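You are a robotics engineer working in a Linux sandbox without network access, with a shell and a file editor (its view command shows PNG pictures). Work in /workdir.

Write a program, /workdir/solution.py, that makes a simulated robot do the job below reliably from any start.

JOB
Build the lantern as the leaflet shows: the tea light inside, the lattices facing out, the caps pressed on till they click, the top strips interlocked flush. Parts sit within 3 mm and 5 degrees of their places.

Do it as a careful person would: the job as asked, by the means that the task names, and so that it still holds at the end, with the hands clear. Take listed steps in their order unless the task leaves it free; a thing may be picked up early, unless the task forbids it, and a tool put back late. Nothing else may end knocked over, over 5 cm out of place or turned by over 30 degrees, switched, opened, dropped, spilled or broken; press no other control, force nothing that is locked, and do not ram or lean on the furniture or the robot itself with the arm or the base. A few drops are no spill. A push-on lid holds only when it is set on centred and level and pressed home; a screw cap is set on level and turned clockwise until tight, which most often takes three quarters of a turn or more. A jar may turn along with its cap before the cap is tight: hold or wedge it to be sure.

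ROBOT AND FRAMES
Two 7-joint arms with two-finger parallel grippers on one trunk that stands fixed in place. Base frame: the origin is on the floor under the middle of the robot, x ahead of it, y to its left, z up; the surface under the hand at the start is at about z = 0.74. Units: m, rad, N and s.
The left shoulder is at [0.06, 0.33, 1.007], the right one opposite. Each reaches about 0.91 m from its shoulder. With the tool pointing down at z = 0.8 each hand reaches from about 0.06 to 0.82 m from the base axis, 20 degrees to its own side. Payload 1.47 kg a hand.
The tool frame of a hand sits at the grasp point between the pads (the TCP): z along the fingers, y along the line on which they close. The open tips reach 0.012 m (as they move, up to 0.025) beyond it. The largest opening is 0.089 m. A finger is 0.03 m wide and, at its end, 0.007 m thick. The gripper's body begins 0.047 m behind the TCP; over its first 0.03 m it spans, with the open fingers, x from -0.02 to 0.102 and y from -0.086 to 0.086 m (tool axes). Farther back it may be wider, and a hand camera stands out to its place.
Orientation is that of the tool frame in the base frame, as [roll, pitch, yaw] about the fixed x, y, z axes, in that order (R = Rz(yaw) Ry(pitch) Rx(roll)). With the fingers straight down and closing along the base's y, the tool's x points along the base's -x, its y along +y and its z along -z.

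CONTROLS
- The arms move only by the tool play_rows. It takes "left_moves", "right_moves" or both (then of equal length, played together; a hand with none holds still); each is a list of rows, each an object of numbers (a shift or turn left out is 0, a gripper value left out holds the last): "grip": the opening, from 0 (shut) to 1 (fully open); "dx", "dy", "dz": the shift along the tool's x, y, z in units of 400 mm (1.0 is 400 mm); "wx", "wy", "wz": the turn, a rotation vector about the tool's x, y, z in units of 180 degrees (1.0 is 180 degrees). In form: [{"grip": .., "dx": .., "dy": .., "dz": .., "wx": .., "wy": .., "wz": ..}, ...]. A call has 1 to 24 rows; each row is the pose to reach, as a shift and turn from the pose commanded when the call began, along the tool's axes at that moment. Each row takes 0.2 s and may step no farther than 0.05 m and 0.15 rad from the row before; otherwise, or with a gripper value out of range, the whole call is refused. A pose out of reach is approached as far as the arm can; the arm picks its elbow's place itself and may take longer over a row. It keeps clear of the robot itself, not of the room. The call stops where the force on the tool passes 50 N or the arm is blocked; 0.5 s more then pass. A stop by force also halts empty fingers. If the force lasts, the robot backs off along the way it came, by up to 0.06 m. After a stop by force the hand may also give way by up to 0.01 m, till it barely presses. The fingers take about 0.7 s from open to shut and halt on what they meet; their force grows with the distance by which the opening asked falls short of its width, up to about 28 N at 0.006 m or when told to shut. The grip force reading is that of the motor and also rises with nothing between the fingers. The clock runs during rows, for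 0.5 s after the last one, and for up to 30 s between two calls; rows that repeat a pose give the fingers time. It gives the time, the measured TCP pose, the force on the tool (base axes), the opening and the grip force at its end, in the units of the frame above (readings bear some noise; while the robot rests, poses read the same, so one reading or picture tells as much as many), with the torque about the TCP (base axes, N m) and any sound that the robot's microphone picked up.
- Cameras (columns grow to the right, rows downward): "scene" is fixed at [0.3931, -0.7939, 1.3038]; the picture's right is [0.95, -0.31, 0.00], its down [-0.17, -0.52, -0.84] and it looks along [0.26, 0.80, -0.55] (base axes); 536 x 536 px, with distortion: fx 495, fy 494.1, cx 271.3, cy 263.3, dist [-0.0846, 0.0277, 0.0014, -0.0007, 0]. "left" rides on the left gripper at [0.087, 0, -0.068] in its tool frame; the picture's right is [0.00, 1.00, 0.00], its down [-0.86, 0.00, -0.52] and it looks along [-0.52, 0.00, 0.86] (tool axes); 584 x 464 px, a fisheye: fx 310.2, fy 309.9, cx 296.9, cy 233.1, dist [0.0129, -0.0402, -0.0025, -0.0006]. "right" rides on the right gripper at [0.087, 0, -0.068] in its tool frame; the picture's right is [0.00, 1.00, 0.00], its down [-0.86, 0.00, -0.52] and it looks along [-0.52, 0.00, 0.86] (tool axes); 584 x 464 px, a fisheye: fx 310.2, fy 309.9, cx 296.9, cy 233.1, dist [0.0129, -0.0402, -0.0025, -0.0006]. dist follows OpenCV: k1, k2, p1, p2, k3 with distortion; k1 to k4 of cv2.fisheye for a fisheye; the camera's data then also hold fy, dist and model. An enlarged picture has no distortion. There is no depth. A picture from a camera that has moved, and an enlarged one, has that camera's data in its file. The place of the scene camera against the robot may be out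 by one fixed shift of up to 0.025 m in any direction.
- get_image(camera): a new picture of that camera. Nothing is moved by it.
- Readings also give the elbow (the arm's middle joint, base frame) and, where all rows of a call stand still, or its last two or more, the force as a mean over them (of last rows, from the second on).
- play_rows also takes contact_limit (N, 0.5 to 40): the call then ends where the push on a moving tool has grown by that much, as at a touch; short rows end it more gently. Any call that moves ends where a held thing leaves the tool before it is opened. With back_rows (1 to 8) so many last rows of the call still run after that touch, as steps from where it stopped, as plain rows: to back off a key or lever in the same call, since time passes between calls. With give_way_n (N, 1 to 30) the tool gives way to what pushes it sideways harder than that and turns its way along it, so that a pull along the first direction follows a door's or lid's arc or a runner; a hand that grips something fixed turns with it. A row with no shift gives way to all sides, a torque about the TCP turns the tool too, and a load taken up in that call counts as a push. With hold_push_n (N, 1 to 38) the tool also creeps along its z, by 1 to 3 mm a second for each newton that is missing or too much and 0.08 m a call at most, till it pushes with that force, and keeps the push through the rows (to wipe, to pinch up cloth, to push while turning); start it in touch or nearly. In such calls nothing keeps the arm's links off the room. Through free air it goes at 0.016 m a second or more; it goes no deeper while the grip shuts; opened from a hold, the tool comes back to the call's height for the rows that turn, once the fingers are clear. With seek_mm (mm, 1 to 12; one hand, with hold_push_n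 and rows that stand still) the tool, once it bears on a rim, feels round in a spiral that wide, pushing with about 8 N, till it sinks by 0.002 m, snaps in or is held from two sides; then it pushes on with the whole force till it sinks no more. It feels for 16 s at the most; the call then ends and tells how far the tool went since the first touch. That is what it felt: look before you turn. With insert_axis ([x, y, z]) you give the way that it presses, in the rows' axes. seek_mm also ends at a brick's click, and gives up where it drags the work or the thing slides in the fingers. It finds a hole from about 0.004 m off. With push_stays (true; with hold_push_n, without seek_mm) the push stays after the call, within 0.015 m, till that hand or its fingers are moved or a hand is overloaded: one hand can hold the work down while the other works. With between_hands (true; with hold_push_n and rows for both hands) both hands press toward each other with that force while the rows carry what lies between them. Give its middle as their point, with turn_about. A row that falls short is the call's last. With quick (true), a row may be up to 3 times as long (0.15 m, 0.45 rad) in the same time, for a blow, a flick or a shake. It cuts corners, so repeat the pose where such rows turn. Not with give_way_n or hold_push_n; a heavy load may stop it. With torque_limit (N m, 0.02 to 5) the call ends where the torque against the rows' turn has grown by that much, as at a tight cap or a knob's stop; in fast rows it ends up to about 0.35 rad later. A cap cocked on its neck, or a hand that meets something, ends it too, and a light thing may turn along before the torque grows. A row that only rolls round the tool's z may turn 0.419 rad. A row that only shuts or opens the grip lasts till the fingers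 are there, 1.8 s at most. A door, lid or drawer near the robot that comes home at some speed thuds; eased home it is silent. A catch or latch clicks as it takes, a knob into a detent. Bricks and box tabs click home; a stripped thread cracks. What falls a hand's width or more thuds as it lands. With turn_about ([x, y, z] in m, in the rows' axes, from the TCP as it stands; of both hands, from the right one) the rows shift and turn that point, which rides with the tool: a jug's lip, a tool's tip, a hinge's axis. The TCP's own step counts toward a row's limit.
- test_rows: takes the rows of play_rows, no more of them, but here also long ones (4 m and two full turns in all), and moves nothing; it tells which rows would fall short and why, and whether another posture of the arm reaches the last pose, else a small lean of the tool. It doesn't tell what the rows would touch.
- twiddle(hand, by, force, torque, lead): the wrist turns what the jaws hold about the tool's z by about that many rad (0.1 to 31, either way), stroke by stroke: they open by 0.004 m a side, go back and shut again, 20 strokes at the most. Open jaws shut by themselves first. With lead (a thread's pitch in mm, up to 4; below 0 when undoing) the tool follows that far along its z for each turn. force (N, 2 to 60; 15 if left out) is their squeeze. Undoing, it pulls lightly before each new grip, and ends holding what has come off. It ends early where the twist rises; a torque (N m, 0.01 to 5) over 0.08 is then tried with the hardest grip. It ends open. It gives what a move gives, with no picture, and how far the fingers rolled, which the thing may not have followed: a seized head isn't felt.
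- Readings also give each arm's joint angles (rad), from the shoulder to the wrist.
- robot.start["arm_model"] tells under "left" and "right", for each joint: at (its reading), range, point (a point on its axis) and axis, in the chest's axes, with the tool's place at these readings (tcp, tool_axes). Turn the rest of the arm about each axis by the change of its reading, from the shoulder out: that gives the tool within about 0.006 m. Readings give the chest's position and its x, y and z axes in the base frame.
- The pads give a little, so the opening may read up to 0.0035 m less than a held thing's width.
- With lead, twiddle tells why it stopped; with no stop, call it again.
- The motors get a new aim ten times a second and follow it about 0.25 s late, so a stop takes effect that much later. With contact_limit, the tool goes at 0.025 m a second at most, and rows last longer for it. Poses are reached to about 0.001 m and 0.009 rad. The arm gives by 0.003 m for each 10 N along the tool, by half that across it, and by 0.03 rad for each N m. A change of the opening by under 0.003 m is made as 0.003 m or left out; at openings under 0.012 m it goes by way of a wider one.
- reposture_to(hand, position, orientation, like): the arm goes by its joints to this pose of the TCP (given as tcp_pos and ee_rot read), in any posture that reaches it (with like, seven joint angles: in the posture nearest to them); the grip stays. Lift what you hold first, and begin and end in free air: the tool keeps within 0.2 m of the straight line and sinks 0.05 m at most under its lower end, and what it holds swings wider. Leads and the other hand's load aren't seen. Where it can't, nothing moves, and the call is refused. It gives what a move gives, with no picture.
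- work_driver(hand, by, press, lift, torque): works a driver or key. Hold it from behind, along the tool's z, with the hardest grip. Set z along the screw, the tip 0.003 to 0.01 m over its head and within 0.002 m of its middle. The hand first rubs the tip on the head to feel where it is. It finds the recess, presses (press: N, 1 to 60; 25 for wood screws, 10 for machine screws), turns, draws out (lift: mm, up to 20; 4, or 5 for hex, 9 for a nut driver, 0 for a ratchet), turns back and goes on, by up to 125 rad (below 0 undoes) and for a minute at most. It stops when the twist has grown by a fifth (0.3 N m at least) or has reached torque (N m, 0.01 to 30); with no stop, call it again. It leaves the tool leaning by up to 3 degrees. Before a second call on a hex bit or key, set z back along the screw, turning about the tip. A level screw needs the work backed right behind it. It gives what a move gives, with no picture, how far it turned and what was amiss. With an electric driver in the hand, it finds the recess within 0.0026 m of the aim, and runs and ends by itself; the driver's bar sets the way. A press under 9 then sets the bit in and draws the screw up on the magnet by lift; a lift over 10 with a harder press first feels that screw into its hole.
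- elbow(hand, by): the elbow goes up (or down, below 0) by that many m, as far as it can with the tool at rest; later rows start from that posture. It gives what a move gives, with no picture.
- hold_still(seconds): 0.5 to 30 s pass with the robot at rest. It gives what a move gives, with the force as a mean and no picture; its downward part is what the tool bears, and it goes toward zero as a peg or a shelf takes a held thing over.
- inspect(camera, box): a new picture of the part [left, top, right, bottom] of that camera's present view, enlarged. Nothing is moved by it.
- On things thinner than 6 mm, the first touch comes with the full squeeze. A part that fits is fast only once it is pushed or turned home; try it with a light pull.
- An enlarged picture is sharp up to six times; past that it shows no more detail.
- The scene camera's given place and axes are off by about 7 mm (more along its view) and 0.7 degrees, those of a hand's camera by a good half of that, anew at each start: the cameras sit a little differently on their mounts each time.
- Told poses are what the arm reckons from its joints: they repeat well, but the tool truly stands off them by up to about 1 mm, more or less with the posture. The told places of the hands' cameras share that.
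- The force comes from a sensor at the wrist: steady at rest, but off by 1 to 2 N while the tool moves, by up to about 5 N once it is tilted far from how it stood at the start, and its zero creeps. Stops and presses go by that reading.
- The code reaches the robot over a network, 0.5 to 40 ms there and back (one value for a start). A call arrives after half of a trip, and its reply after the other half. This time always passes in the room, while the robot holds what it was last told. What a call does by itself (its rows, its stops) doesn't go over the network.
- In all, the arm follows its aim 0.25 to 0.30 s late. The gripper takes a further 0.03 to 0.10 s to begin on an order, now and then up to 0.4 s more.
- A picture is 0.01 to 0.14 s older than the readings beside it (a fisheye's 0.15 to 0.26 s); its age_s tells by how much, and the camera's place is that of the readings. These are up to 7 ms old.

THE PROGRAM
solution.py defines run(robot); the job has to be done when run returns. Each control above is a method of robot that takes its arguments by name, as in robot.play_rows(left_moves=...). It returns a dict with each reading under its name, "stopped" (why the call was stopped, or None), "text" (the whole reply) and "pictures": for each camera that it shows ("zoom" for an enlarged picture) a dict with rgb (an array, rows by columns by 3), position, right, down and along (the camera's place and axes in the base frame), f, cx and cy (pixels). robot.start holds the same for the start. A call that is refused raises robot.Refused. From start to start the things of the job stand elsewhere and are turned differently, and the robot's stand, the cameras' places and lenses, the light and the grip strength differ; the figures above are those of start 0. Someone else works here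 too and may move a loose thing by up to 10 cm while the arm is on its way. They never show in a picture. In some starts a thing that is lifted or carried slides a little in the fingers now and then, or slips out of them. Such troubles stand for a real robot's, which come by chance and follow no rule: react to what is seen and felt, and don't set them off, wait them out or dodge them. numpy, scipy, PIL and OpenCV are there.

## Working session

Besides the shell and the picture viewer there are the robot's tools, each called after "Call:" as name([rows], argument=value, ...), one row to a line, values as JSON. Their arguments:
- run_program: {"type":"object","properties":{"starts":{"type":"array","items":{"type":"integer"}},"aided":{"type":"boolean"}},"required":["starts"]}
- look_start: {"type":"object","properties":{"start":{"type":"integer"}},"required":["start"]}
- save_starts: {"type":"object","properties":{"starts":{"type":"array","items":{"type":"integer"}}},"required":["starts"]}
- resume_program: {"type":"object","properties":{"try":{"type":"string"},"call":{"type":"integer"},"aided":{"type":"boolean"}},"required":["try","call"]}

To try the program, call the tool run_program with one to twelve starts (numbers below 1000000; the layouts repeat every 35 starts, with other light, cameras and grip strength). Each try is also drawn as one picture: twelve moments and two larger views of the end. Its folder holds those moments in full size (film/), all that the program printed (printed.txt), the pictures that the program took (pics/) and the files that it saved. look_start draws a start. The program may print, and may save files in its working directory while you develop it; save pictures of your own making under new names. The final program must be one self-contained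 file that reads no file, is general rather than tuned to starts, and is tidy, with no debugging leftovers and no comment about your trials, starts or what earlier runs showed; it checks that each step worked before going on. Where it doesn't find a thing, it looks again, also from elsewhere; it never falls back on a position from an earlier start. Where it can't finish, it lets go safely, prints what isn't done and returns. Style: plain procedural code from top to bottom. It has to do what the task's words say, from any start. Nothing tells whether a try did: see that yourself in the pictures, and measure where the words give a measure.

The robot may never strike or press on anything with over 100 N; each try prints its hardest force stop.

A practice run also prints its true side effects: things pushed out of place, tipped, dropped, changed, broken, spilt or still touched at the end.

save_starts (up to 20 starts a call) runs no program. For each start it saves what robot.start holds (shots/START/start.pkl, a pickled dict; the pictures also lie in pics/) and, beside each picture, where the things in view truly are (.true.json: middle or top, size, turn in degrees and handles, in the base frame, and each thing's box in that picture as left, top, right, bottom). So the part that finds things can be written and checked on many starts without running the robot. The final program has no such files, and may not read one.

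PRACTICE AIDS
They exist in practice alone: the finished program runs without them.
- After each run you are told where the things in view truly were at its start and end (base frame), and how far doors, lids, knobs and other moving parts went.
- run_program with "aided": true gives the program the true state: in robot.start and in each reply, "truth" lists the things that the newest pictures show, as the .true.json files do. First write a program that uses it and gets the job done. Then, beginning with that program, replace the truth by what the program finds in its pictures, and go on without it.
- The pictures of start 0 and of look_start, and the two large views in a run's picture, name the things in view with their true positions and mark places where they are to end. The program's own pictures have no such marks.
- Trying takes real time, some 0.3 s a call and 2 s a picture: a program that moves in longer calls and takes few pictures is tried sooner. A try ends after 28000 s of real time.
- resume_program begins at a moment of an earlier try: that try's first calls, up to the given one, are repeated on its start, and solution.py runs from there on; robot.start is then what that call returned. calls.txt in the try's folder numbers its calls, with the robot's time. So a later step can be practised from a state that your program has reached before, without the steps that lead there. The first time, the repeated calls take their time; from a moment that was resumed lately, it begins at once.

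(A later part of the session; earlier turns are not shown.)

```bash
cd /workdir; ls; ls src tmp runs; cat tmp/build.sh; cat src/a_geom.py src/b_shapes.py
```

```text
pics
runs
shots
solution.py
src
start0
tmp
runs:
002_start1
004_start0
005_start0
006_start0
007_start0
007_start19
007_start23
007_start28
008_start0
008_start11
008_start13
008_start2
008_start21
008_start26
008_start28
008_start3
008_start34
008_start4
008_start5
008_start7
009_start2
009_start3
009_start7
010_start35

src:
a_geom.py
b_shapes.py
c_fit.py
d_arm.py
e_map.py

tmp:
base.py
build.sh
cal008.pkl
dev.py
m.png
m0.png
m2.png
m3.png
mont.py
t1.py
t2.py
t3.py
t4.py
t5.py
tools.py
x_log.py
x_small.py
x_survey.py
#!/bin/bash
# usage: build.sh [extra files appended]
cd /workdir; cat src/*.py "$@" > solution.py; python3 -c "import ast;ast.parse(open('solution.py').read())"
import itertools

import cv2
import numpy as np
from scipy import ndimage
from scipy.optimize import least_squares
from scipy.spatial.transform import Rotation

MM = 0.001
DEG = np.pi / 180
UP = np.array([0.0, 0.0, 1.0])


# ---------------------------------------------------------------- poses (4 x 4 matrices)

def pose(position=(0, 0, 0), rotation=None):
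    T = np.eye(4)
    T[:3, 3] = position
    if rotation is not None:
        T[:3, :3] = rotation
    return T


def turn(vector):
    return Rotation.from_rotvec(vector).as_matrix()


def level(x, y, z, yaw=0.0):
    return pose((x, y, z), turn(UP * yaw))


def inverse(T):
    return pose(-T[:3, :3].T @ T[:3, 3], T[:3, :3].T)


def apply(T, points):
    return np.asarray(points) @ T[:3, :3].T + T[:3, 3]


def shifted(T, shift):
    return pose(T[:3, 3] + shift, T[:3, :3])


def from_vector(v):
    return pose(v[:3], turn(v[3:]))


def to_vector(T):
    return np.r_[T[:3, 3], Rotation.from_matrix(T[:3, :3]).as_rotvec()]


def yaw_of(T):
    return np.arctan2(T[1, 0] - T[0, 1], T[0, 0] + T[1, 1])


def wrap(angle, period=2 * np.pi):
    return (angle + period / 2) % period - period / 2


def unit(v):
    return v / (np.linalg.norm(v, axis=-1, keepdims=True) + 1e-12)


# ---------------------------------------------------------------- the kit's parts
# A shape has sample points on its edges (to match with pictures) and boxes (its solid).
# Its origin is the middle of the face that it rests on, with z up. Drawings are in mm.

def outline(half_x, half_y, corner=0.0, at=(0, 0)):
    """A rectangle, anticlockwise, with its corners cut."""
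    x, y, c = half_x, half_y, corner
    points = [(x, y), (-x, y), (-x, -y), (x, -y)]
    if c:
        points = [(x, y - c), (x - c, y), (c - x, y), (-x, y - c), (-x, c - y), (c - x, -y), (x - c, -y), (x, c - y)]
    return np.array(points, float) + at


def circle(radius, at=(0, 0)):
    a = np.arange(32) * np.pi / 16
    return radius * np.c_[np.cos(a), np.sin(a)] + at


def loft(rings, rounding=0.0, hole=False, rims=(True, True), sides=True):
    """Convex edges (start, end, two face normals, rounding) of a solid or hole through (outline, z) rings."""
    P = np.array([np.c_[ring, np.full(len(ring), z)] for ring, z in rings])
    if hole:
        P = P[:, ::-1]
    Q = np.roll(P, -1, axis=1)
    walls = unit(np.cross(Q[:-1] - P[:-1] + Q[1:] - P[1:], P[1:] - P[:-1]))
    lid = np.broadcast_to(UP, P[:1].shape)
    faces = np.concatenate([-lid, walls, lid])
    edges = []
    for k in range(len(P)):
        if (k > 0 or rims[0]) and (k < len(P) - 1 or rims[1]):
            edges += zip(P[k], Q[k], faces[k + 1], faces[k])
        if sides and k < len(P) - 1:
            edges += zip(P[k], P[k + 1], np.roll(walls[k], 1, axis=0), walls[k])
    return [(a, b, m, n, rounding) for a, b, m, n in edges if np.cross(m, n) @ (b - a) > 1e-6]


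def prism(ring, low, high, rounding=0.0, **how):
    return loft([(ring, low), (ring, high)], rounding, **how)


def lathe(profile, **how):
    return loft([(circle(radius), z) for radius, z in profile], **how)


def box(x0, x1, y0, y1, z0, z1):
    """A box as its pose and half sizes."""
    low, high = np.array([x0, y0, z0]) * MM, np.array([x1, y1, z1]) * MM
    return pose((low + high) / 2), np.abs(high - low) / 2


def round_boxes(radius, low, high):
    """Boxes that fill an upright cylinder from inside."""
    T, half = box(-0.92 * radius, 0.92 * radius, -0.38 * radius, 0.38 * radius, low, high)
    return [(level(0, 0, 0, k * np.pi / 4) @ T, half) for k in range(4)]


def placed(T, boxes, grow=0.0):
    return [(T @ B, half + grow) for B, half in boxes]


def shape(edges, boxes, spacing, axes=np.eye(3)):
    rows = []
    for a, b, m, n, rounding in edges:
        length = np.linalg.norm(b - a)
        count = max(1, int(length / spacing))
        for f in (np.arange(count) + 0.5) / count:
            rows.append((axes @ (a + f * (b - a)) * MM, axes @ (b - a) / length, axes @ m, axes @ n,
                         rounding * MM, length / count / spacing))
    names = ("points", "tangents", "normals_a", "normals_b", "rounding", "weights")
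    return dict(zip(names, map(np.array, zip(*rows))), boxes=boxes)


CORNERS = [(55, 55), (-55, 55), (-55, -55), (55, -55)]


def base_shape():
    edges = prism(outline(74, 74, 3), 0, 22, 0.5)
    edges += prism(circle(19.8), 18, 22, hole=True, rims=(False, True), sides=False)
    for at in CORNERS:
        edges += prism(outline(7.3, 7.3, at=at), 6, 22, 0.7, hole=True, rims=(False, True))
    return shape(edges, [box(-74, 74, -74, 74, 0, 22)], 2.5)


def light_shape():
    edges = lathe([(19, 0), (19, 19), (18, 20)])
    edges += lathe([(3, 20), (4.5, 26), (3.5, 33), (0.3, 40)], rims=(False, False))
    return shape(edges, round_boxes(19, 0, 20) + round_boxes(4, 20, 38), 2.0)


def post_shape():
    """It rests on its shoulder; the grooves face +x and +y."""
    g, d = 3.4, 6
    section = np.array([(11, -11), (11, -g), (d, -g), (d, g), (11, g), (11, 11), (g, 11), (g, d), (-g, d),
                        (-g, 11), (-11, 11), (-11, -11)], float)
    edges = prism(section, 0, 124, 0.8) + prism(outline(7, 7), -14, 0, 0.8, rims=(True, False))
    edges += lathe([(5, 124), (5, 147), (3.2, 149)], rims=(False, True))
    boxes = [box(-11, d, -11, d, 0, 124), box(d, 11, -11, -g, 0, 124), box(-11, -g, d, 11, 0, 124),
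             box(g, 11, g, 11, 0, 124), box(-7, 7, -7, 7, -14, 0)]
    return shape(edges, boxes + round_boxes(5, 124, 149), 2.5)


def panel_shape():
    """Its lattice faces -y."""
    return shape(prism(outline(48.5, 3, 0.9), 0, 124, 0.8), [box(-48.5, 48.5, -3, 3, 0, 124)], 2.5)


def frame_shape():
    side = [(42, -42)]
    for y in (-21, 21):
        side += [(42, y - 4.4), (56.5, y - 4.4), (56.5, y + 4.4), (42, y + 4.4)]
    inner = np.concatenate([np.array(side, float) @ turn(UP * k * np.pi / 2)[:2, :2].T for k in range(4)])
    edges = prism(outline(70, 70, 3), 0, 14, 0.5) + prism(inner, 6, 14, 0.5, hole=True, rims=(False, True))
    edges += prism(outline(42, 42), 0, 6, 0.5, hole=True, rims=(True, False))
    for at in CORNERS:
        edges += prism(circle(5.7, at), 0, 14, hole=True, rims=(False, True), sides=False)
    boxes = []
    for k in range(4):
        boxes += placed(level(0, 0, 0, k * np.pi / 2), [box(42, 70, -70, 70, 0, 14)])
    return shape(edges, boxes, 2.5)


def cap_shape():
    edges = lathe([(10, 0), (10, 12), (9.2, 14.5), (7.2, 16.8), (4, 18.4), (0.5, 19)], rims=(True, False))
    return shape(edges, round_boxes(10, 0, 14) + round_boxes(6, 14, 18), 1.5)


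def strip_shape(notches_up):
    side = [(56, -8), (56, 8)]
    for x in (21, -21):
        side += [(x + 4.3, 8), (x + 4.3, 0), (x - 4.3, 0), (x - 4.3, 8)]
    side = np.array(side + [(-56, 8), (-56, -8)], float) * (1 if notches_up else -1) + (0, 8)
    kept = (0, 8) if notches_up else (8, 16)
    boxes = [box(-56, 56, -4, 4, *kept)] + [box(a, b, -4, 4, 0, 16) for a, b in ((-56, -25.3), (-16.7, 16.7), (25.3, 56))]
    return shape(prism(side, -4, 4, 0.8), boxes, 2.0, turn((np.pi / 2, 0, 0)))


SHAPES = {"base": base_shape(), "light": light_shape(), "post": post_shape(), "panel": panel_shape(),
          "frame": frame_shape(), "cap": cap_shape(), "lower strip": strip_shape(True), "upper strip": strip_shape(False)}
```

```bash
cd /workdir; cat src/c_fit.py src/d_arm.py src/e_map.py
```

```text
# ---------------------------------------------------------------- fitting a shape to a picture

def told_camera(picture):
    axes = np.c_[picture["right"], picture["down"], picture["along"]]
    return pose(picture["position"], Rotation.from_matrix(axes).as_matrix())


def pixels(picture, local):
    """Where points, given in the camera's axes, show in the picture."""
    x, y, z = local[..., 0], local[..., 1], local[..., 2]
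    if picture.get("model") == "fisheye":
        radius = np.hypot(x, y) + 1e-9
        angle = np.minimum(np.arctan2(radius, z), 1.2)
        scale = angle * (1 + sum(k * angle ** (2 * i + 2) for i, k in enumerate(picture["dist"]))) / radius
    else:
        scale = 1 / np.maximum(z, 1e-3)
    return np.stack([picture["cx"] + picture["f"] * x * scale,
                     picture["cy"] + picture.get("fy", picture["f"]) * y * scale], axis=-1)


def project(picture, points):
    return pixels(picture, apply(inverse(picture["camera"]), points))


def inside(picture, uv, border=3):
    rows, columns = picture["rgb"].shape[:2]
    return (uv[..., 0] > border) & (uv[..., 0] < columns - border) & (uv[..., 1] > border) & (uv[..., 1] < rows - border)


def hidden(eye, points, boxes):
    """Which of the points lie behind one of the boxes, seen from the eye."""
    result = np.zeros(len(points), bool)
    for T, half in boxes:
        origin = (eye - T[:3, 3]) @ T[:3, :3]
        rays = (points - eye) @ T[:3, :3] + 1e-12
        a, b = (-half - origin) / rays, (half - origin) / rays
        enter, leave = np.minimum(a, b).max(axis=1), np.maximum(a, b).min(axis=1)
        result |= (enter < leave) & (enter < 1) & (leave > 0)
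    return result


def visible_edges(picture, form, T, screens):
    """The shape's edge points that show in the picture: places (own axes), pixel normals and weights."""
    eye = apply(inverse(T), picture["camera"][:3, 3])
    a, b, tangents, rounding = form["normals_a"], form["normals_b"], form["tangents"], form["rounding"][:, None]
    sight = unit(eye - form["points"])
    facing_a, facing_b, bend = (a * sight).sum(1), (b * sight).sum(1), (a * b).sum(1)
    contour = (facing_a > 0) != (facing_b > 0)
    crease = (facing_a > 0) & (facing_b > 0) & (bend < 0.6)
    across = np.cross(tangents, sight)
    outward = unit(across) * np.sign((across * (a + b)).sum(1))[:, None]
    points = form["points"] + rounding * (np.where(contour[:, None], outward, unit(a + b)) - (a + b) / (1 + bend[:, None]))
    keep = np.flatnonzero((contour | crease) & (np.linalg.norm(across, axis=1) > 0.15))
    keep = keep[inside(picture, project(picture, apply(T, points[keep])))]
    keep = keep[~hidden(eye, points[keep], placed(np.eye(4), form["boxes"], -0.75 * MM) + placed(inverse(T), screens))]
    along = project(picture, apply(T, points[keep] + tangents[keep] * MM)) - project(picture, apply(T, points[keep]))
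    weights = form["weights"] * np.linalg.norm(across, axis=1) * np.where(contour, 1.0, 0.6)
    return points[keep], unit(along[:, ::-1] * (1, -1)), weights[keep]


def edge_strength(gradient, brightness):
    contrast = gradient / (brightness + 25)
    return contrast ** 2 / (contrast ** 2 + 0.035 ** 2)


def edge_maps(picture):
    """How strong an edge runs through each pixel, for eight directions, blurred widely and narrowly."""
    if "edge_maps" not in picture:
        image = cv2.GaussianBlur(picture["rgb"].astype(np.float32), (0, 0), 1.1)
        gx, gy = cv2.Sobel(image, -1, 1, 0, scale=1 / 8), cv2.Sobel(image, -1, 0, 1, scale=1 / 8)
        xx, xy, yy = (gx * gx).mean(2), (gx * gy).mean(2), (gy * gy).mean(2)
        strength = edge_strength(np.sqrt(xx + yy) / 1.5, image.mean(2))
        maps = []
        for angle in np.arange(8) * np.pi / 8:
            c, s = float(np.cos(angle)), float(np.sin(angle))
            maps.append(strength * ((c * c * xx + 2 * c * s * xy + s * s * yy) / (xx + yy + 1e-6)) ** 4)
        picture["edge_maps"] = [np.array([cv2.GaussianBlur(m, (0, 0), blur) for m in maps]) for blur in (3.5, 1.2)]
    return picture["edge_maps"]


def search_pose(picture, form, T, pivot, spread, screens):
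    """The best match among many poses round T; spread is their deviation in the axes of pivot."""
    points, normals, weights = visible_edges(picture, form, T, screens)
    if len(points) < 8:
        return T
    random = np.random.default_rng(0)
    some = random.permutation(len(points))[:220]
    points, weights = apply(inverse(pivot) @ T, points[some]), weights[some] / weights[some].sum()
    directions = np.round(np.arctan2(normals[some, 1], normals[some, 0]) * 8 / np.pi).astype(int) % 8
    to_camera = inverse(picture["camera"]) @ pivot

    def best(draws, maps, count):
        moves = draws * spread
        moved = points @ Rotation.from_rotvec(moves[:, 3:]).as_matrix().transpose(0, 2, 1) + moves[:, None, :3]
        uv = pixels(picture, apply(to_camera, moved))
        at = np.clip(np.round(uv).astype(int), 0, np.array(maps.shape[:0:-1]) - 1)
        scores = (maps[directions, at[..., 1], at[..., 0]] * inside(picture, uv)) @ weights
        return draws[np.argsort(-scores * (1 - 0.006 * (draws ** 2).sum(1)))[:count]]

    wide, narrow = edge_maps(picture)
    draws = best(random.normal(size=(5000, 6)), wide, 60)
    for scale, maps, count in ((0.3, wide, 40), (0.15, narrow, 25), (0.06, narrow, 10), (0.03, narrow, 1)):
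        draws = best(np.r_[draws, np.repeat(draws, 30, axis=0) + scale * random.normal(size=(30 * len(draws), 6))], maps, count)
    return pivot @ from_vector(draws[0] * spread) @ inverse(pivot) @ T


def edge_peaks(picture, uv, normals):
    """The edges that cross each point's normal: their offsets in pixels and their strengths."""
    steps = np.arange(-8, 8.1, 0.5)
    image = cv2.GaussianBlur(picture["rgb"].astype(np.float32), (0, 0), 0.7)
    profile = 0
    for side in (-2, -1, 0, 1, 2):
        at = (uv + side * normals[:, ::-1] * (1, -1))[:, None] + steps[:, None] * normals[:, None]
        profile += cv2.remap(image, at.astype(np.float32), None, cv2.INTER_CUBIC, borderMode=cv2.BORDER_REPLICATE) / 5
    slope = np.sqrt(((profile[:, 3:] - profile[:, :-3]) ** 2).mean(2)) / 1.5
    before, here, after = slope[:, :-2], slope[:, 1:-1], slope[:, 2:]
    peak = (here > before) & (here >= after)
    offsets = steps[2:-3] + 0.25 + peak * 0.25 * (after - before) / (2 * here - before - after + 1e-9)
    strengths = edge_strength(here, profile[:, 2:-3].mean(2)) * peak
    return offsets, strengths * np.sqrt(here / (here.max(axis=1, keepdims=True) + 1e-9))


def fit_shape(picture, form, guess, spread, screens=(), pivot=None, search=True):
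    """Move a shape onto its edges in the picture. Returns its pose, the share of its edges that
    were found, and the pose's information matrix in the axes of pivot."""
    pivot = guess if pivot is None else pivot
    spread = np.asarray(spread, float)
    T = search_pose(picture, form, guess, pivot, spread, screens) if search else guess
    match, information = 0.0, np.zeros((6, 6))
    for widths in ((2.5, 2.0, 1.6, 1.3), (1.6, 1.3, 1.0, 1.0), (1.0, 0.9, 0.8, 0.8)):
        points, normals, weights = visible_edges(picture, form, T, screens)
        if len(points) < 8:
            return T, 0.0, information
        local = apply(inverse(pivot) @ T, points)
        uv = project(picture, apply(pivot, local))
        slopes = np.array([((project(picture, apply(pivot @ from_vector(d), local)) - uv) * normals).sum(1)
                           for d in np.eye(6) * 1e-5]).T / 1e-5
        offsets, strengths = edge_peaks(picture, uv, normals)
        so_far, step = to_vector(inverse(pivot) @ T @ inverse(guess) @ pivot), np.zeros(6)
        for width in widths:
            pull = strengths * np.exp(-0.5 * ((offsets - (slopes @ step)[:, None]) / width) ** 2)
            total = pull.sum(1)
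            trust = weights * total / (total + 0.15) / (2.0 * width) ** 2
            information = slopes.T @ (slopes * trust[:, None])
            aims = (pull * offsets).sum(1) / (total + 1e-9)
            step = np.linalg.solve(information + np.diag(spread ** -2), slopes.T @ (trust * aims) - so_far / spread ** 2)
        T = pivot @ from_vector(step) @ inverse(pivot) @ T
        found = (strengths * (np.abs(offsets - (slopes @ step)[:, None]) < 1.6)).max(axis=1)
        match = np.minimum(found / 0.4, 1) @ weights / weights.sum()
    return T, match, information


# ---------------------------------------------------------------- the arms

HANDS = ("left", "right")
DOWN = np.diag([-1.0, 1.0, -1.0])
FULL_OPENING = 0.0888
UPPER_ARM, FOREARM, FOREARM_BEND, WRIST_OFFSET, WRIST_TO_TCP = 0.2977, 0.351, 0.2225, 0.0763, 0.2467

# What is known of the robot and the table; filled in by begin() and kept up to date as the work goes on.
cell = {}


class Trouble(Exception):
    """A step did not work out."""


def call(name, **arguments):
    reply = getattr(cell["robot"], name)(**arguments)
    if "left_tcp_pos" in reply:
        cell["reading"] = reply
    return reply


def tool(hand):
    reading = cell["reading"]
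    return pose(reading[hand + "_tcp_pos"], Rotation.from_euler("xyz", reading[hand + "_ee_rot"]).as_matrix())


def opening(hand):
    return cell["reading"][hand + "_width"]


def aim(position, yaw, lean=(0.0, 0.0)):
    """A tool pose: fingers down, turned by yaw, then leant so that they point along lean (rad) as well."""
    return pose(position, turn((lean[1], -lean[0], 0)) @ turn(UP * yaw) @ DOWN)


def yaw_and_lean(hand, T):
    """The reverse of aim(). The yaw is counted so that the wrist's stop is never crossed between two poses."""
    fingers = T[:3, 2]
    lean = unit(fingers[:2]) * np.arccos(np.clip(-fingers[2], -1, 1))
    yaw = yaw_of(turn((-lean[1], lean[0], 0)) @ T[:3, :3] @ DOWN)
    out = T[:3, 3] - WRIST_TO_TCP * fingers - cell["shoulder"][hand]
    bearing = np.arctan2(out[1], out[0])
    return bearing + (yaw - bearing) % (2 * np.pi), lean


def posture(hand, T):
    """The arm's usual posture for a tool pose: its wrist and elbow, and how far it is from its limits (below 0: beyond)."""
    shoulder, fingers = cell["shoulder"][hand], T[:3, 2]
    out = T[:3, 3] - WRIST_TO_TCP * fingers - shoulder
    across = unit(out - (out @ fingers) * fingers)
    out = out - WRIST_OFFSET * across
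    stretch = np.linalg.norm(out)
    at_wrist = np.arccos(np.clip((FOREARM ** 2 + stretch ** 2 - UPPER_ARM ** 2) / (2 * FOREARM * stretch), -1, 1))
    slope = np.arctan2(out @ across, out @ fingers) - at_wrist
    roll_room = np.arccos(np.clip(-T[:3, 0] @ across, -1, 1))
    ease = min((0.638 - stretch) / 0.06, (stretch - 0.16) / 0.06, (slope - FOREARM_BEND - 0.15) / 0.4, (roll_room - 0.75) / 0.5)
    wrist = shoulder + out
    return wrist, wrist - FOREARM * (np.cos(slope) * fingers + np.sin(slope) * across), ease


def between(hand, start, end, step=0.04, swing=0.12):
    """Poses from start (left out) to end, in steps of at most that length and turn."""
    (yaw0, lean0), (yaw1, lean1) = yaw_and_lean(hand, start), yaw_and_lean(hand, end)
    shift = end[:3, 3] - start[:3, 3]
    count = max(1, int(np.ceil(max(np.linalg.norm(shift) / step, np.linalg.norm(np.r_[yaw1 - yaw0, lean1 - lean0]) / swing))))
    return [aim(start[:3, 3] + f * shift, yaw0 + f * (yaw1 - yaw0), lean0 + f * (lean1 - lean0))
            for f in np.arange(1, count + 1) / count]


def play(hand, poses, width=None, **options):
    """Send the tool through the poses. Returns why it was stopped, or None."""
    for first in range(0, len(poses), 24):
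        chunk, back = poses[first:first + 24], inverse(cell["command"][hand])
        rows = [dict(zip(("dx", "dy", "dz", "wx", "wy", "wz"), (to_vector(back @ T) / ([0.4] * 3 + [np.pi] * 3)).tolist()))
                for T in chunk]
        if width is not None:
            rows[0]["grip"] = float(np.clip(width / FULL_OPENING, 0, 1))
        reply = call("play_rows", **{hand + "_moves": rows}, **options)
        cell["command"][hand] = chunk[-1]
        if reply["stopped"]:
            cell["command"][hand] = tool(hand)
            return reply["stopped"]
    return None


def begin(robot):
    start = robot.start
    cell.update(robot=robot, reading=start, shoulder={}, mount={}, camera_fix={}, command={})
    for hand in HANDS:
        model = start["arm_model"][hand]
        cell["shoulder"][hand] = np.array(start["chest position"]) + model["point"][0]
        cell["command"][hand] = tool(hand)
        cell["mount"][hand] = inverse(tool(hand)) @ told_camera(start["pictures"][hand])
        cell["camera_fix"][hand] = np.eye(4)


def centre_wrist(hand):
    """Rise clear of the table and roll the tool to the middle of the last joint's range."""
    model = cell["robot"].start["arm_model"][hand]
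    roll = -cell["reading"][hand + "_joint angles"][6] * np.sign(np.dot(model["axis"][6], model["tool_axes"][2]))
    start = cell["command"][hand]
    rise = max(0.0, 1.09 - start[2, 3])
    play(hand, [shifted(start, UP * rise * f) for f in np.linspace(0.2, 1, 5)]
         + [shifted(start, UP * rise) @ level(0, 0, 0, roll * f) for f in np.linspace(0, 1, 16)[1:]])


# ---------------------------------------------------------------- the table, seen from above

MAP_CORNER, MAP_STEP, MAP_SIZE = np.array([0.2, -0.75]), 2 * MM, (450, 800)


def map_points(z, every=1):
    """The places of the map's cells; rows go along x, columns along y."""
    cells = np.moveaxis(np.mgrid[:MAP_SIZE[0]:every, :MAP_SIZE[1]:every], 0, -1)
    return np.dstack([MAP_CORNER + cells * MAP_STEP, np.full(cells.shape[:2], z)])


def tints(picture):
    """Per pixel: how much redder it is than the green table top, and how surely it shows that top (above 0: it does)."""
    if "tints" not in picture:
        image = cv2.GaussianBlur(picture["rgb"].astype(np.float32), (0, 0), 0.8)
        logs = np.log(image + 8)
        red, blue = logs[..., 0] - logs[..., 1], logs[..., 2] - logs[..., 1]
        lit = image[..., 1] > 36
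        green = lit & (red < -0.04) & (blue < -0.03) & (red + blue < -0.15)
        if green.any():
            red, blue = red - np.median(red[green]), blue - np.median(blue[green])
        bare = np.minimum(0.065 - 0.5 * (red + blue), 0.19 - red)
        picture["tints"] = np.dstack([red, np.where(lit, bare, -0.05)]).astype(np.float32)
    return picture["tints"]


def from_above(picture, image, points, outside):
    uv = project(picture, points).astype(np.float32)
    return cv2.remap(image, uv, None, cv2.INTER_LINEAR, borderMode=cv2.BORDER_CONSTANT, borderValue=(outside,) * 3)


def calibrate(pictures, table):
    """Find how a hand's camera really sits on its mount, and the table's height: they are right
    when the mottle of the table top agrees between all the pictures."""
    count = len(pictures)
    prior = np.zeros((6 * count + 1,) * 2)
    prior[:-1, :-1] = (np.kron(np.ones((count, count)), np.diag([4 * MM] * 3 + [0.007] * 3) ** 2)
                       + np.kron(np.eye(count), np.diag([0.3 * MM] * 3 + [0.001] * 3) ** 2))
    prior[-1, -1] = (10 * MM) ** 2
    state = np.zeros(6 * count + 1)
    for blur in (3.0, 3.0, 2.0, 2.0, 1.2, 1.2, 1.0, 1.0):
        points = map_points(table + state[-1], 2)
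        mottles, weights = [], []
        for k, picture in enumerate(pictures):
            picture["camera"] = told_camera(picture) @ from_vector(state[6 * k:6 * k + 6])
            red, bare = np.moveaxis(from_above(picture, cv2.GaussianBlur(tints(picture), (0, 0), 1), points, -1), -1, 0)
            steep = unit(picture["camera"][:3, 3] - points)[..., 2] > 0.55
            good = ndimage.binary_erosion((bare > 0.015) & steep, iterations=2).astype(float)
            fine, coarse = (ndimage.gaussian_filter(red * good, s) / (ndimage.gaussian_filter(good, s) + 1e-6) for s in (blur, 3 * blur))
            mottles.append(fine - coarse)
            weights.append(ndimage.binary_erosion(good, iterations=int(2 * blur) + 1))
        mottles, weights = np.array(mottles), np.array(weights, float)
        shares = weights / np.maximum(weights.sum(0), 1)
        slope_x, slope_y = ((shares * g).sum(0) for g in np.gradient(mottles, 2 * MAP_STEP, axis=(1, 2)))
        errors = (mottles - (shares * mottles).sum(0)) * weights
        normal, gradient, mean = np.zeros_like(prior), np.zeros_like(state), np.zeros((*slope_x.shape, len(state)), np.float32)
        for k, picture in enumerate(pictures):
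            rays, axes = points - picture["camera"][:3, 3], picture["camera"][:3, :3]
            slope = np.dstack([slope_x, slope_y, -(slope_x * rays[..., 0] + slope_y * rays[..., 1]) / rays[..., 2]])
            change = np.dstack([-slope @ axes, -np.cross(rays, slope) @ axes, slope[..., 2]]) * weights[k][..., None]
            own = np.r_[6 * k:6 * k + 6, len(state) - 1]
            normal[np.ix_(own, own)] += np.tensordot(change, change, ((0, 1), (0, 1)))
            gradient[own] += np.tensordot(errors[k], change, 2)
            mean[..., own] += change * np.sqrt(shares[k])[..., None]
        mean = mean.reshape(-1, len(state)).astype(float)
        variance = 10 * blur ** 2 * (errors ** 2).sum() / weights.sum()
        state -= np.linalg.solve((normal - mean.T @ mean) / variance + np.linalg.inv(prior),
                                 gradient / variance + np.linalg.solve(prior, state))
    calibrate.state = state
    return from_vector(state[:-1].reshape(count, 6).mean(0)), table + state[-1]
```

```bash
cd /workdir; cat tmp/dev.py tmp/x_survey.py tmp/x_log.py tmp/mont.py; cat shots/0/pics/000_left.true.json | head -c 5000
```

```text
import sys, json, glob, os, time, pickle
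sys.path.insert(0,'/workdir/tmp')
from mont import mont
from PIL import Image
for _f in sorted(glob.glob('/workdir/src/*.py')): exec(compile(open(_f).read(),_f,'exec'))
np.set_printoptions(precision=2,suppress=True,linewidth=170)
def load(path,fix=np.eye(4)):
    path=path.rsplit('.',1)[0] if path.endswith(('.png','.json')) else path
    c=json.load(open(path+'.json'))
    for k in ('position','right','down','along','dist'):
        if k in c: c[k]=np.array(c[k])
    c['rgb']=np.array(Image.open(path+'.png').convert('RGB'))
    c['camera']=told_camera(c)@fix
    return c
def overlay(pic,items,scale=1,gain=1.4,crop=None):
    im=cv2.resize(np.clip(pic['rgb']*gain,0,255).astype(np.uint8),None,fx=scale,fy=scale,interpolation=cv2.INTER_CUBIC)
    cols=[(255,0,0),(0,255,255),(255,255,0),(255,0,255),(0,255,0),(80,80,255)]
    allp=[]
    for k,it in enumerate(items):
        form,T=it[:2]; scr=it[2] if len(it)>2 else ()
        p,n,w=visible_edges(pic,SHAPES[form] if isinstance(form,str) else form,T,scr)
        if not len(p): continue
        uv=(project(pic,apply(T,p))+0.5)*scale-0.5; allp.append(uv)
        for u in uv: cv2.circle(im,(int(u[0]*16),int(u[1]*16)),14,cols[k%6],-1,cv2.LINE_AA,4)
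    if crop and allp:
        a=np.concatenate(allp); lo=np.maximum(a.min(0)-crop,0).astype(int); hi=(a.max(0)+crop).astype(int); im=im[lo[1]:hi[1],lo[0]:hi[0]]
    return np.ascontiguousarray(im)
def goto(h,T,**k):
    s=play(h,between(h,cell['command'][h],T)+[T,T],**k)
    return to_vector(inverse(T)@tool(h))*1000,s
VIEWS=[(0.38,0.54,1.10,0,.55,0),(0.58,0.56,1.06,100,0.1,0),(0.68,0.46,1.10,0,.55,0),(0.60,0.30,1.08,80,0.3,0.35),(0.66,0.18,1.10,0,.55,0),(0.52,0.14,1.06,-100,0.,0),(0.42,0.16,1.10,-100,0,-0.5),(0.45,0.33,1.06,0,-0.1,0)]
def run(robot):
    np.set_printoptions(precision=2,suppress=True,linewidth=170)
    begin(robot)
    for h,s in (('right',-1),('left',1)):
        centre_wrist(h); goto(h,aim((0.33,s*0.6,1.12),np.pi+s*0.7))
    for h,s in (('right',-1),('left',1)):
        for x,y,z,yaw,lx,ly in VIEWS:
            T=aim((x,y if s>0 else 0.13-y,z),np.pi+s*yaw*DEG,(lx,s*ly))
            e=goto(h,T); robot.get_image(camera=h)
            if np.abs(e[0]).max()>10 or posture(h,T)[2]<0.3: print(h,e,cell['reading'][h+'_joint angles'],round(posture(h,T)[2],2))
        goto(h,aim((0.33,s*0.6,1.12),np.pi+s*0.7))

import pickle, traceback, time as _time
LOG = []
class Spy:
    def __init__(self, robot): self._r = robot; self.start = robot.start; self.Refused = robot.Refused
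    def __getattr__(self, name):
        def f(**a):
            r = getattr(self._r, name)(**a)
            q = {k: v for k, v in r.items() if k != 'pictures'}
            q['pictures'] = {k: {a_: b for a_, b in v.items() if a_ != 'rgb'} for k, v in r['pictures'].items()}
            LOG.append((name, a, q)); return r
        return f
_run = run
def run(robot):
    np.set_printoptions(precision=2, suppress=True, linewidth=170)
    try: _run(Spy(robot))
    finally: pickle.dump(LOG, open('log.pkl', 'wb'))
import sys, numpy as np
from PIL import Image, ImageDraw
def mont(files, out, cols=3, w=None, labels=None):
    ims=[Image.open(f).convert('RGB') if isinstance(f,str) else Image.fromarray(f) for f in files]
    if w: ims=[i.resize((w,int(i.height*w/i.width)),Image.LANCZOS) for i in ims]
    W=max(i.width for i in ims);H=max(i.height for i in ims)
    rows=(len(ims)+cols-1)//cols
    M=Image.new('RGB',(W*cols,H*rows))
    for k,i in enumerate(ims):
        M.paste(i,((k%cols)*W,(k//cols)*H))
        if labels: ImageDraw.Draw(M).text(((k%cols)*W+3,(k//cols)*H+3),str(labels[k]),fill=(255,255,0))
    M.save(out)
if __name__=='__main__':
    mont(sys.argv[4:],sys.argv[1],int(sys.argv[2]),int(sys.argv[3]) or None, labels=[f.split('/')[-1] for f in sys.argv[4:]])
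{"time_s": 0.0, "things": [{"name": "lantern base", "centre": [0.615, 0.077, 0.751], "size": [0.148, 0.148, 0.022], "yaw": -153.0, "tilt": 0, "foot_top_z": [0.74, 0.762], "box": [80, 84, 253, 261]}, {"name": "battery tea light", "centre": [0.455, 0.028, 0.76], "size": [0.038, 0.038, 0.04], "yaw": -34.0, "tilt": 0, "foot_top_z": [0.74, 0.78], "box": [82, 23, 132, 73]}, {"name": "grooved post", "centre": [0.47, -0.07, 0.826], "size": [0.022, 0.022, 0.163], "yaw": -180.0, "tilt": 0, "foot_top_z": [0.744, 0.907], "box": [-23, 46, 64, 130]}, {"name": "lattice panel", "centre": [0.48, 0.28, 0.806], "size": [0.097, 0.006, 0.124], "yaw": -90.0, "tilt": 0, "foot_top_z": [0.744, 0.868], "box": [300, 30, 461, 67]}, {"name": "notched strip", "centre": [0.853, -0.219, 0.748], "size": [0.112, 0.008, 0.016], "yaw": 20.0, "tilt": 0, "foot_top_z": [0.74, 0.756], "box": [38, 284, 76, 333]}, {"name": "grooved post", "centre": [0.535, -0.07, 0.826], "size": [0.022, 0.022, 0.163], "yaw": 90.0, "tilt": 0, "foot_top_z": [0.744, 0.907], "box": [-31, 120, 60, 189]}, {"name": "lattice panel", "centre": [0.54, 0.28, 0.806], "size": [0.097, 0.006, 0.124], "yaw": -90.0, "tilt": 0, "foot_top_z": [0.744, 0.868], "box": [300, 104, 449, 146]}, {"name": "notched strip", "centre": [0.398, -0.373, 0.748], "size": [0.112, 0.008, 0.016], "yaw": 131.0, "tilt": 0, "foot_top_z": [0.74, 0.756]}, {"name": "grooved post", "centre": [0.6, -0.07, 0.826], "size": [0.022, 0.022, 0.163], "yaw": 90.0, "tilt": 0, "foot_top_z": [0.744, 0.907], "box": [-14, 171, 69, 252]}, {"name": "lattice panel", "centre": [0.6, 0.28, 0.806], "size": [0.097, 0.006, 0.124], "yaw": -90.0, "tilt": 0, "foot_top_z": [0.744, 0.868], "box": [300, 164, 433, 224]}, {"name": "notched strip", "centre": [0.59, -0.237, 0.748], "size": [0.112, 0.008,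 0.016], "yaw": -105.0, "tilt": 180, "foot_top_z": [0.74, 0.756], "box": [-13, 168, 25, 198]}, {"name": "grooved post", "centre": [0.665, -0.07, 0.826], "size": [0.022, 0.022, 0.163], "yaw": -180.0, "tilt": 0, "foot_top_z": [0.744, 0.907], "box": [6, 217, 86, 314]}, {"name": "lattice panel", "centre": [0.66, 0.28, 0.806], "size": [0.097, 0.006, 0.124], "yaw": -90.0, "tilt": 0, "foot_top_z": [0.744, 0.868], "box": [298, 216, 417, 289]}, {"name": "notched strip", "centre": [0.513, -0.232, 0.748], "size": [0.112, 0.008, 0.016], "yaw": -97.0, "tilt": 180, "foot_top_z": [0.74, 0.756], "box": [-22, 119, 18, 154]}, {"name": "lantern top frame", "centre": [0.616, 0.46, 0.747], "size": [0.14, 0.14, 0.014], "yaw": 167.0, "tilt": 0, "foot_top_z": [0.74, 0.754], "box": [416, 105, 548, 246]}, {"name": "cherry cap", "centre": [0.478, -0.121, 0.749], "size": [0.02, 0.02, 0.019], "yaw": -89.0, "tilt": 0, "foot_top_z": [0.74, 0.759], "box": [19, 93, 36, 109]}]}
```

View /workdir/start0/pics/000_scene.png

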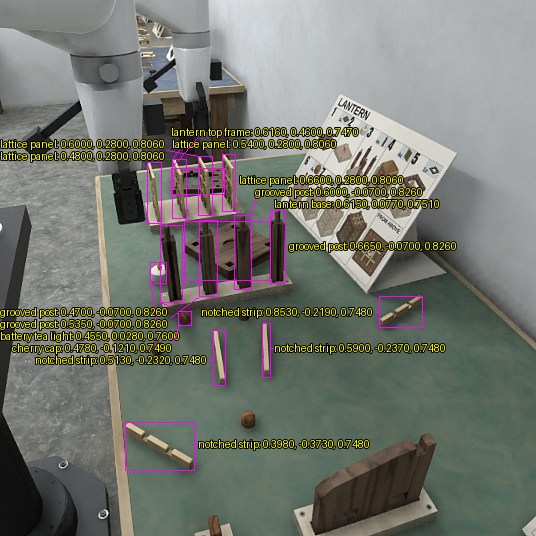

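```bash
cd /workdir; ls runs/008_start0 runs/008_start0/pics; cat tmp/t3.py | head -60; cat tmp/t4.py | head -60; python3 tmp/mont.py tmp/m.png 4 440 $(ls runs/008_start0/pics/*.png | tail -16)
```

```text
runs/008_start0:
calls.txt
film
film.png
pics
printed.txt
solution.py

runs/008_start0/pics:
000_left.json
000_left.png
000_right.json
000_right.png
000_scene.json
000_scene.png
008_right.json
008_right.png
011_right.json
011_right.png
013_right.json
013_right.png
016_right.json
016_right.png
018_right.json
018_right.png
021_right.json
021_right.png
023_right.json
023_right.png
026_right.json
026_right.png
030_left.json
030_left.png
032_left.json
032_left.png
035_left.json
035_left.png
037_left.json
037_left.png
040_left.json
040_left.png
042_left.json
042_left.png
045_left.json
045_left.png
047_left.json
047_left.png
exec(open('tmp/dev.py').read())
ims=[]
for s in (0,23,28):
    fs=[f for f in sorted(glob.glob(f'runs/007_start{s}/pics/*.png')) if '000_' not in f]
    xs=np.arange(0.2,1.1,0.002); ys=np.arange(-0.75,0.85,0.002)
    P=np.stack([*np.meshgrid(xs,ys,indexing='ij'),np.full((len(xs),len(ys)),0.74)],-1)
    best=np.full(P.shape[:2],-9.); col=np.zeros((*P.shape[:2],3),np.uint8)
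    H=np.zeros((300,300))
    for f in fs:
        p=load(f); uv=project(p,P).astype(np.float32)
        o=cv2.remap(cv2.GaussianBlur(p['rgb'],(0,0),0.7),uv,None,cv2.INTER_LINEAR)
        l=np.log(o+8.); a=l[...,0]-l[...,1]; b=l[...,2]-l[...,1]
        ok=o.mean(2)>30
        g=ok&(a<-0.1)&(b<0); ma,mb=np.median(a[g]),np.median(b[g])
        H+=np.histogram2d((b-mb)[ok],(a-ma)[ok],300,[[-.6,.3],[-.3,.6]])[0]
        sc=-(0.55*(a-ma)+0.45*(b-mb))-0.5*np.maximum(a-ma-0.15,0)*2; sc[~ok]=-1
        m=sc>best; best[m]=sc[m]; col[m]=o[m]
        print(f[-13:],round(ma,2),round(mb,2),end='; ')
    print()
    ims+=[col[::-1,::-1].copy(),np.repeat(np.clip((best[::-1,::-1]+0.25)*800,0,255).astype(np.uint8)[...,None],3,2),np.repeat(np.clip(np.log(H+1)*40,0,255).astype(np.uint8)[...,None],3,2)]
M=np.concatenate([np.concatenate([ims[i],ims[i+1],cv2.resize(ims[i+2],(451,451))],1) for i in (0,3,6)],0)
Image.fromarray(M).save('tmp/m.png')
exec(open('tmp/dev.py').read())
out={}
def pads(w,tip,hx=15,t=7):
    e=[];b=[]
    for s in (1,-1):
        e+=prism(outline(hx,t/2,at=(0,s*(w/2+t/2))),tip-38,tip,0.5,rims=(False,True)); b+=[box(-15,15,s*w/2,s*(w/2+t),tip-38,tip),box(-9,9,s*w/2+s*t,s*(w/2+15),tip-50,tip-8)]
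    return shape(e,b,1.5)
for s in (0,2,3,4,5,7,11,13,21,26,28,34):
    st=pickle.load(open(f'shots/{s}/start.pkl','rb'))
    for h in HANDS:
        ps=[load(f) for f in sorted(glob.glob(f'runs/008_start{s}/pics/*{h}.png')) if '000_' not in f]
        t=time.time(); X,z=calibrate(ps,0.74); t=time.time()-t
        out[s,h]=(X,z)
        m=st['arm_model'][h]; 
        Tt=pose(st[h+'_tcp_pos'],Rotation.from_euler('xyz',st[h+'_ee_rot']).as_matrix())
        mount=inverse(Tt)@told_camera(st['pictures'][h])
        p=ps[0]; p['camera']=mount@X
        T,mm,I=fit_shape(p,pads(88.7,12.4),np.eye(4),[2*MM]*3+[1e-4]*3)
        print(s,h,to_vector(X)*1000,round(z*1000,2),'sd',calibrate.state[:-1].reshape(-1,6).std(0)*1000,'pads',T[:3,3]*1000,round(mm,2),round(t,1), to_vector(mount)*1000 if s<3 else '')
pickle.dump(out,open('tmp/cal008.pkl','wb'))
```

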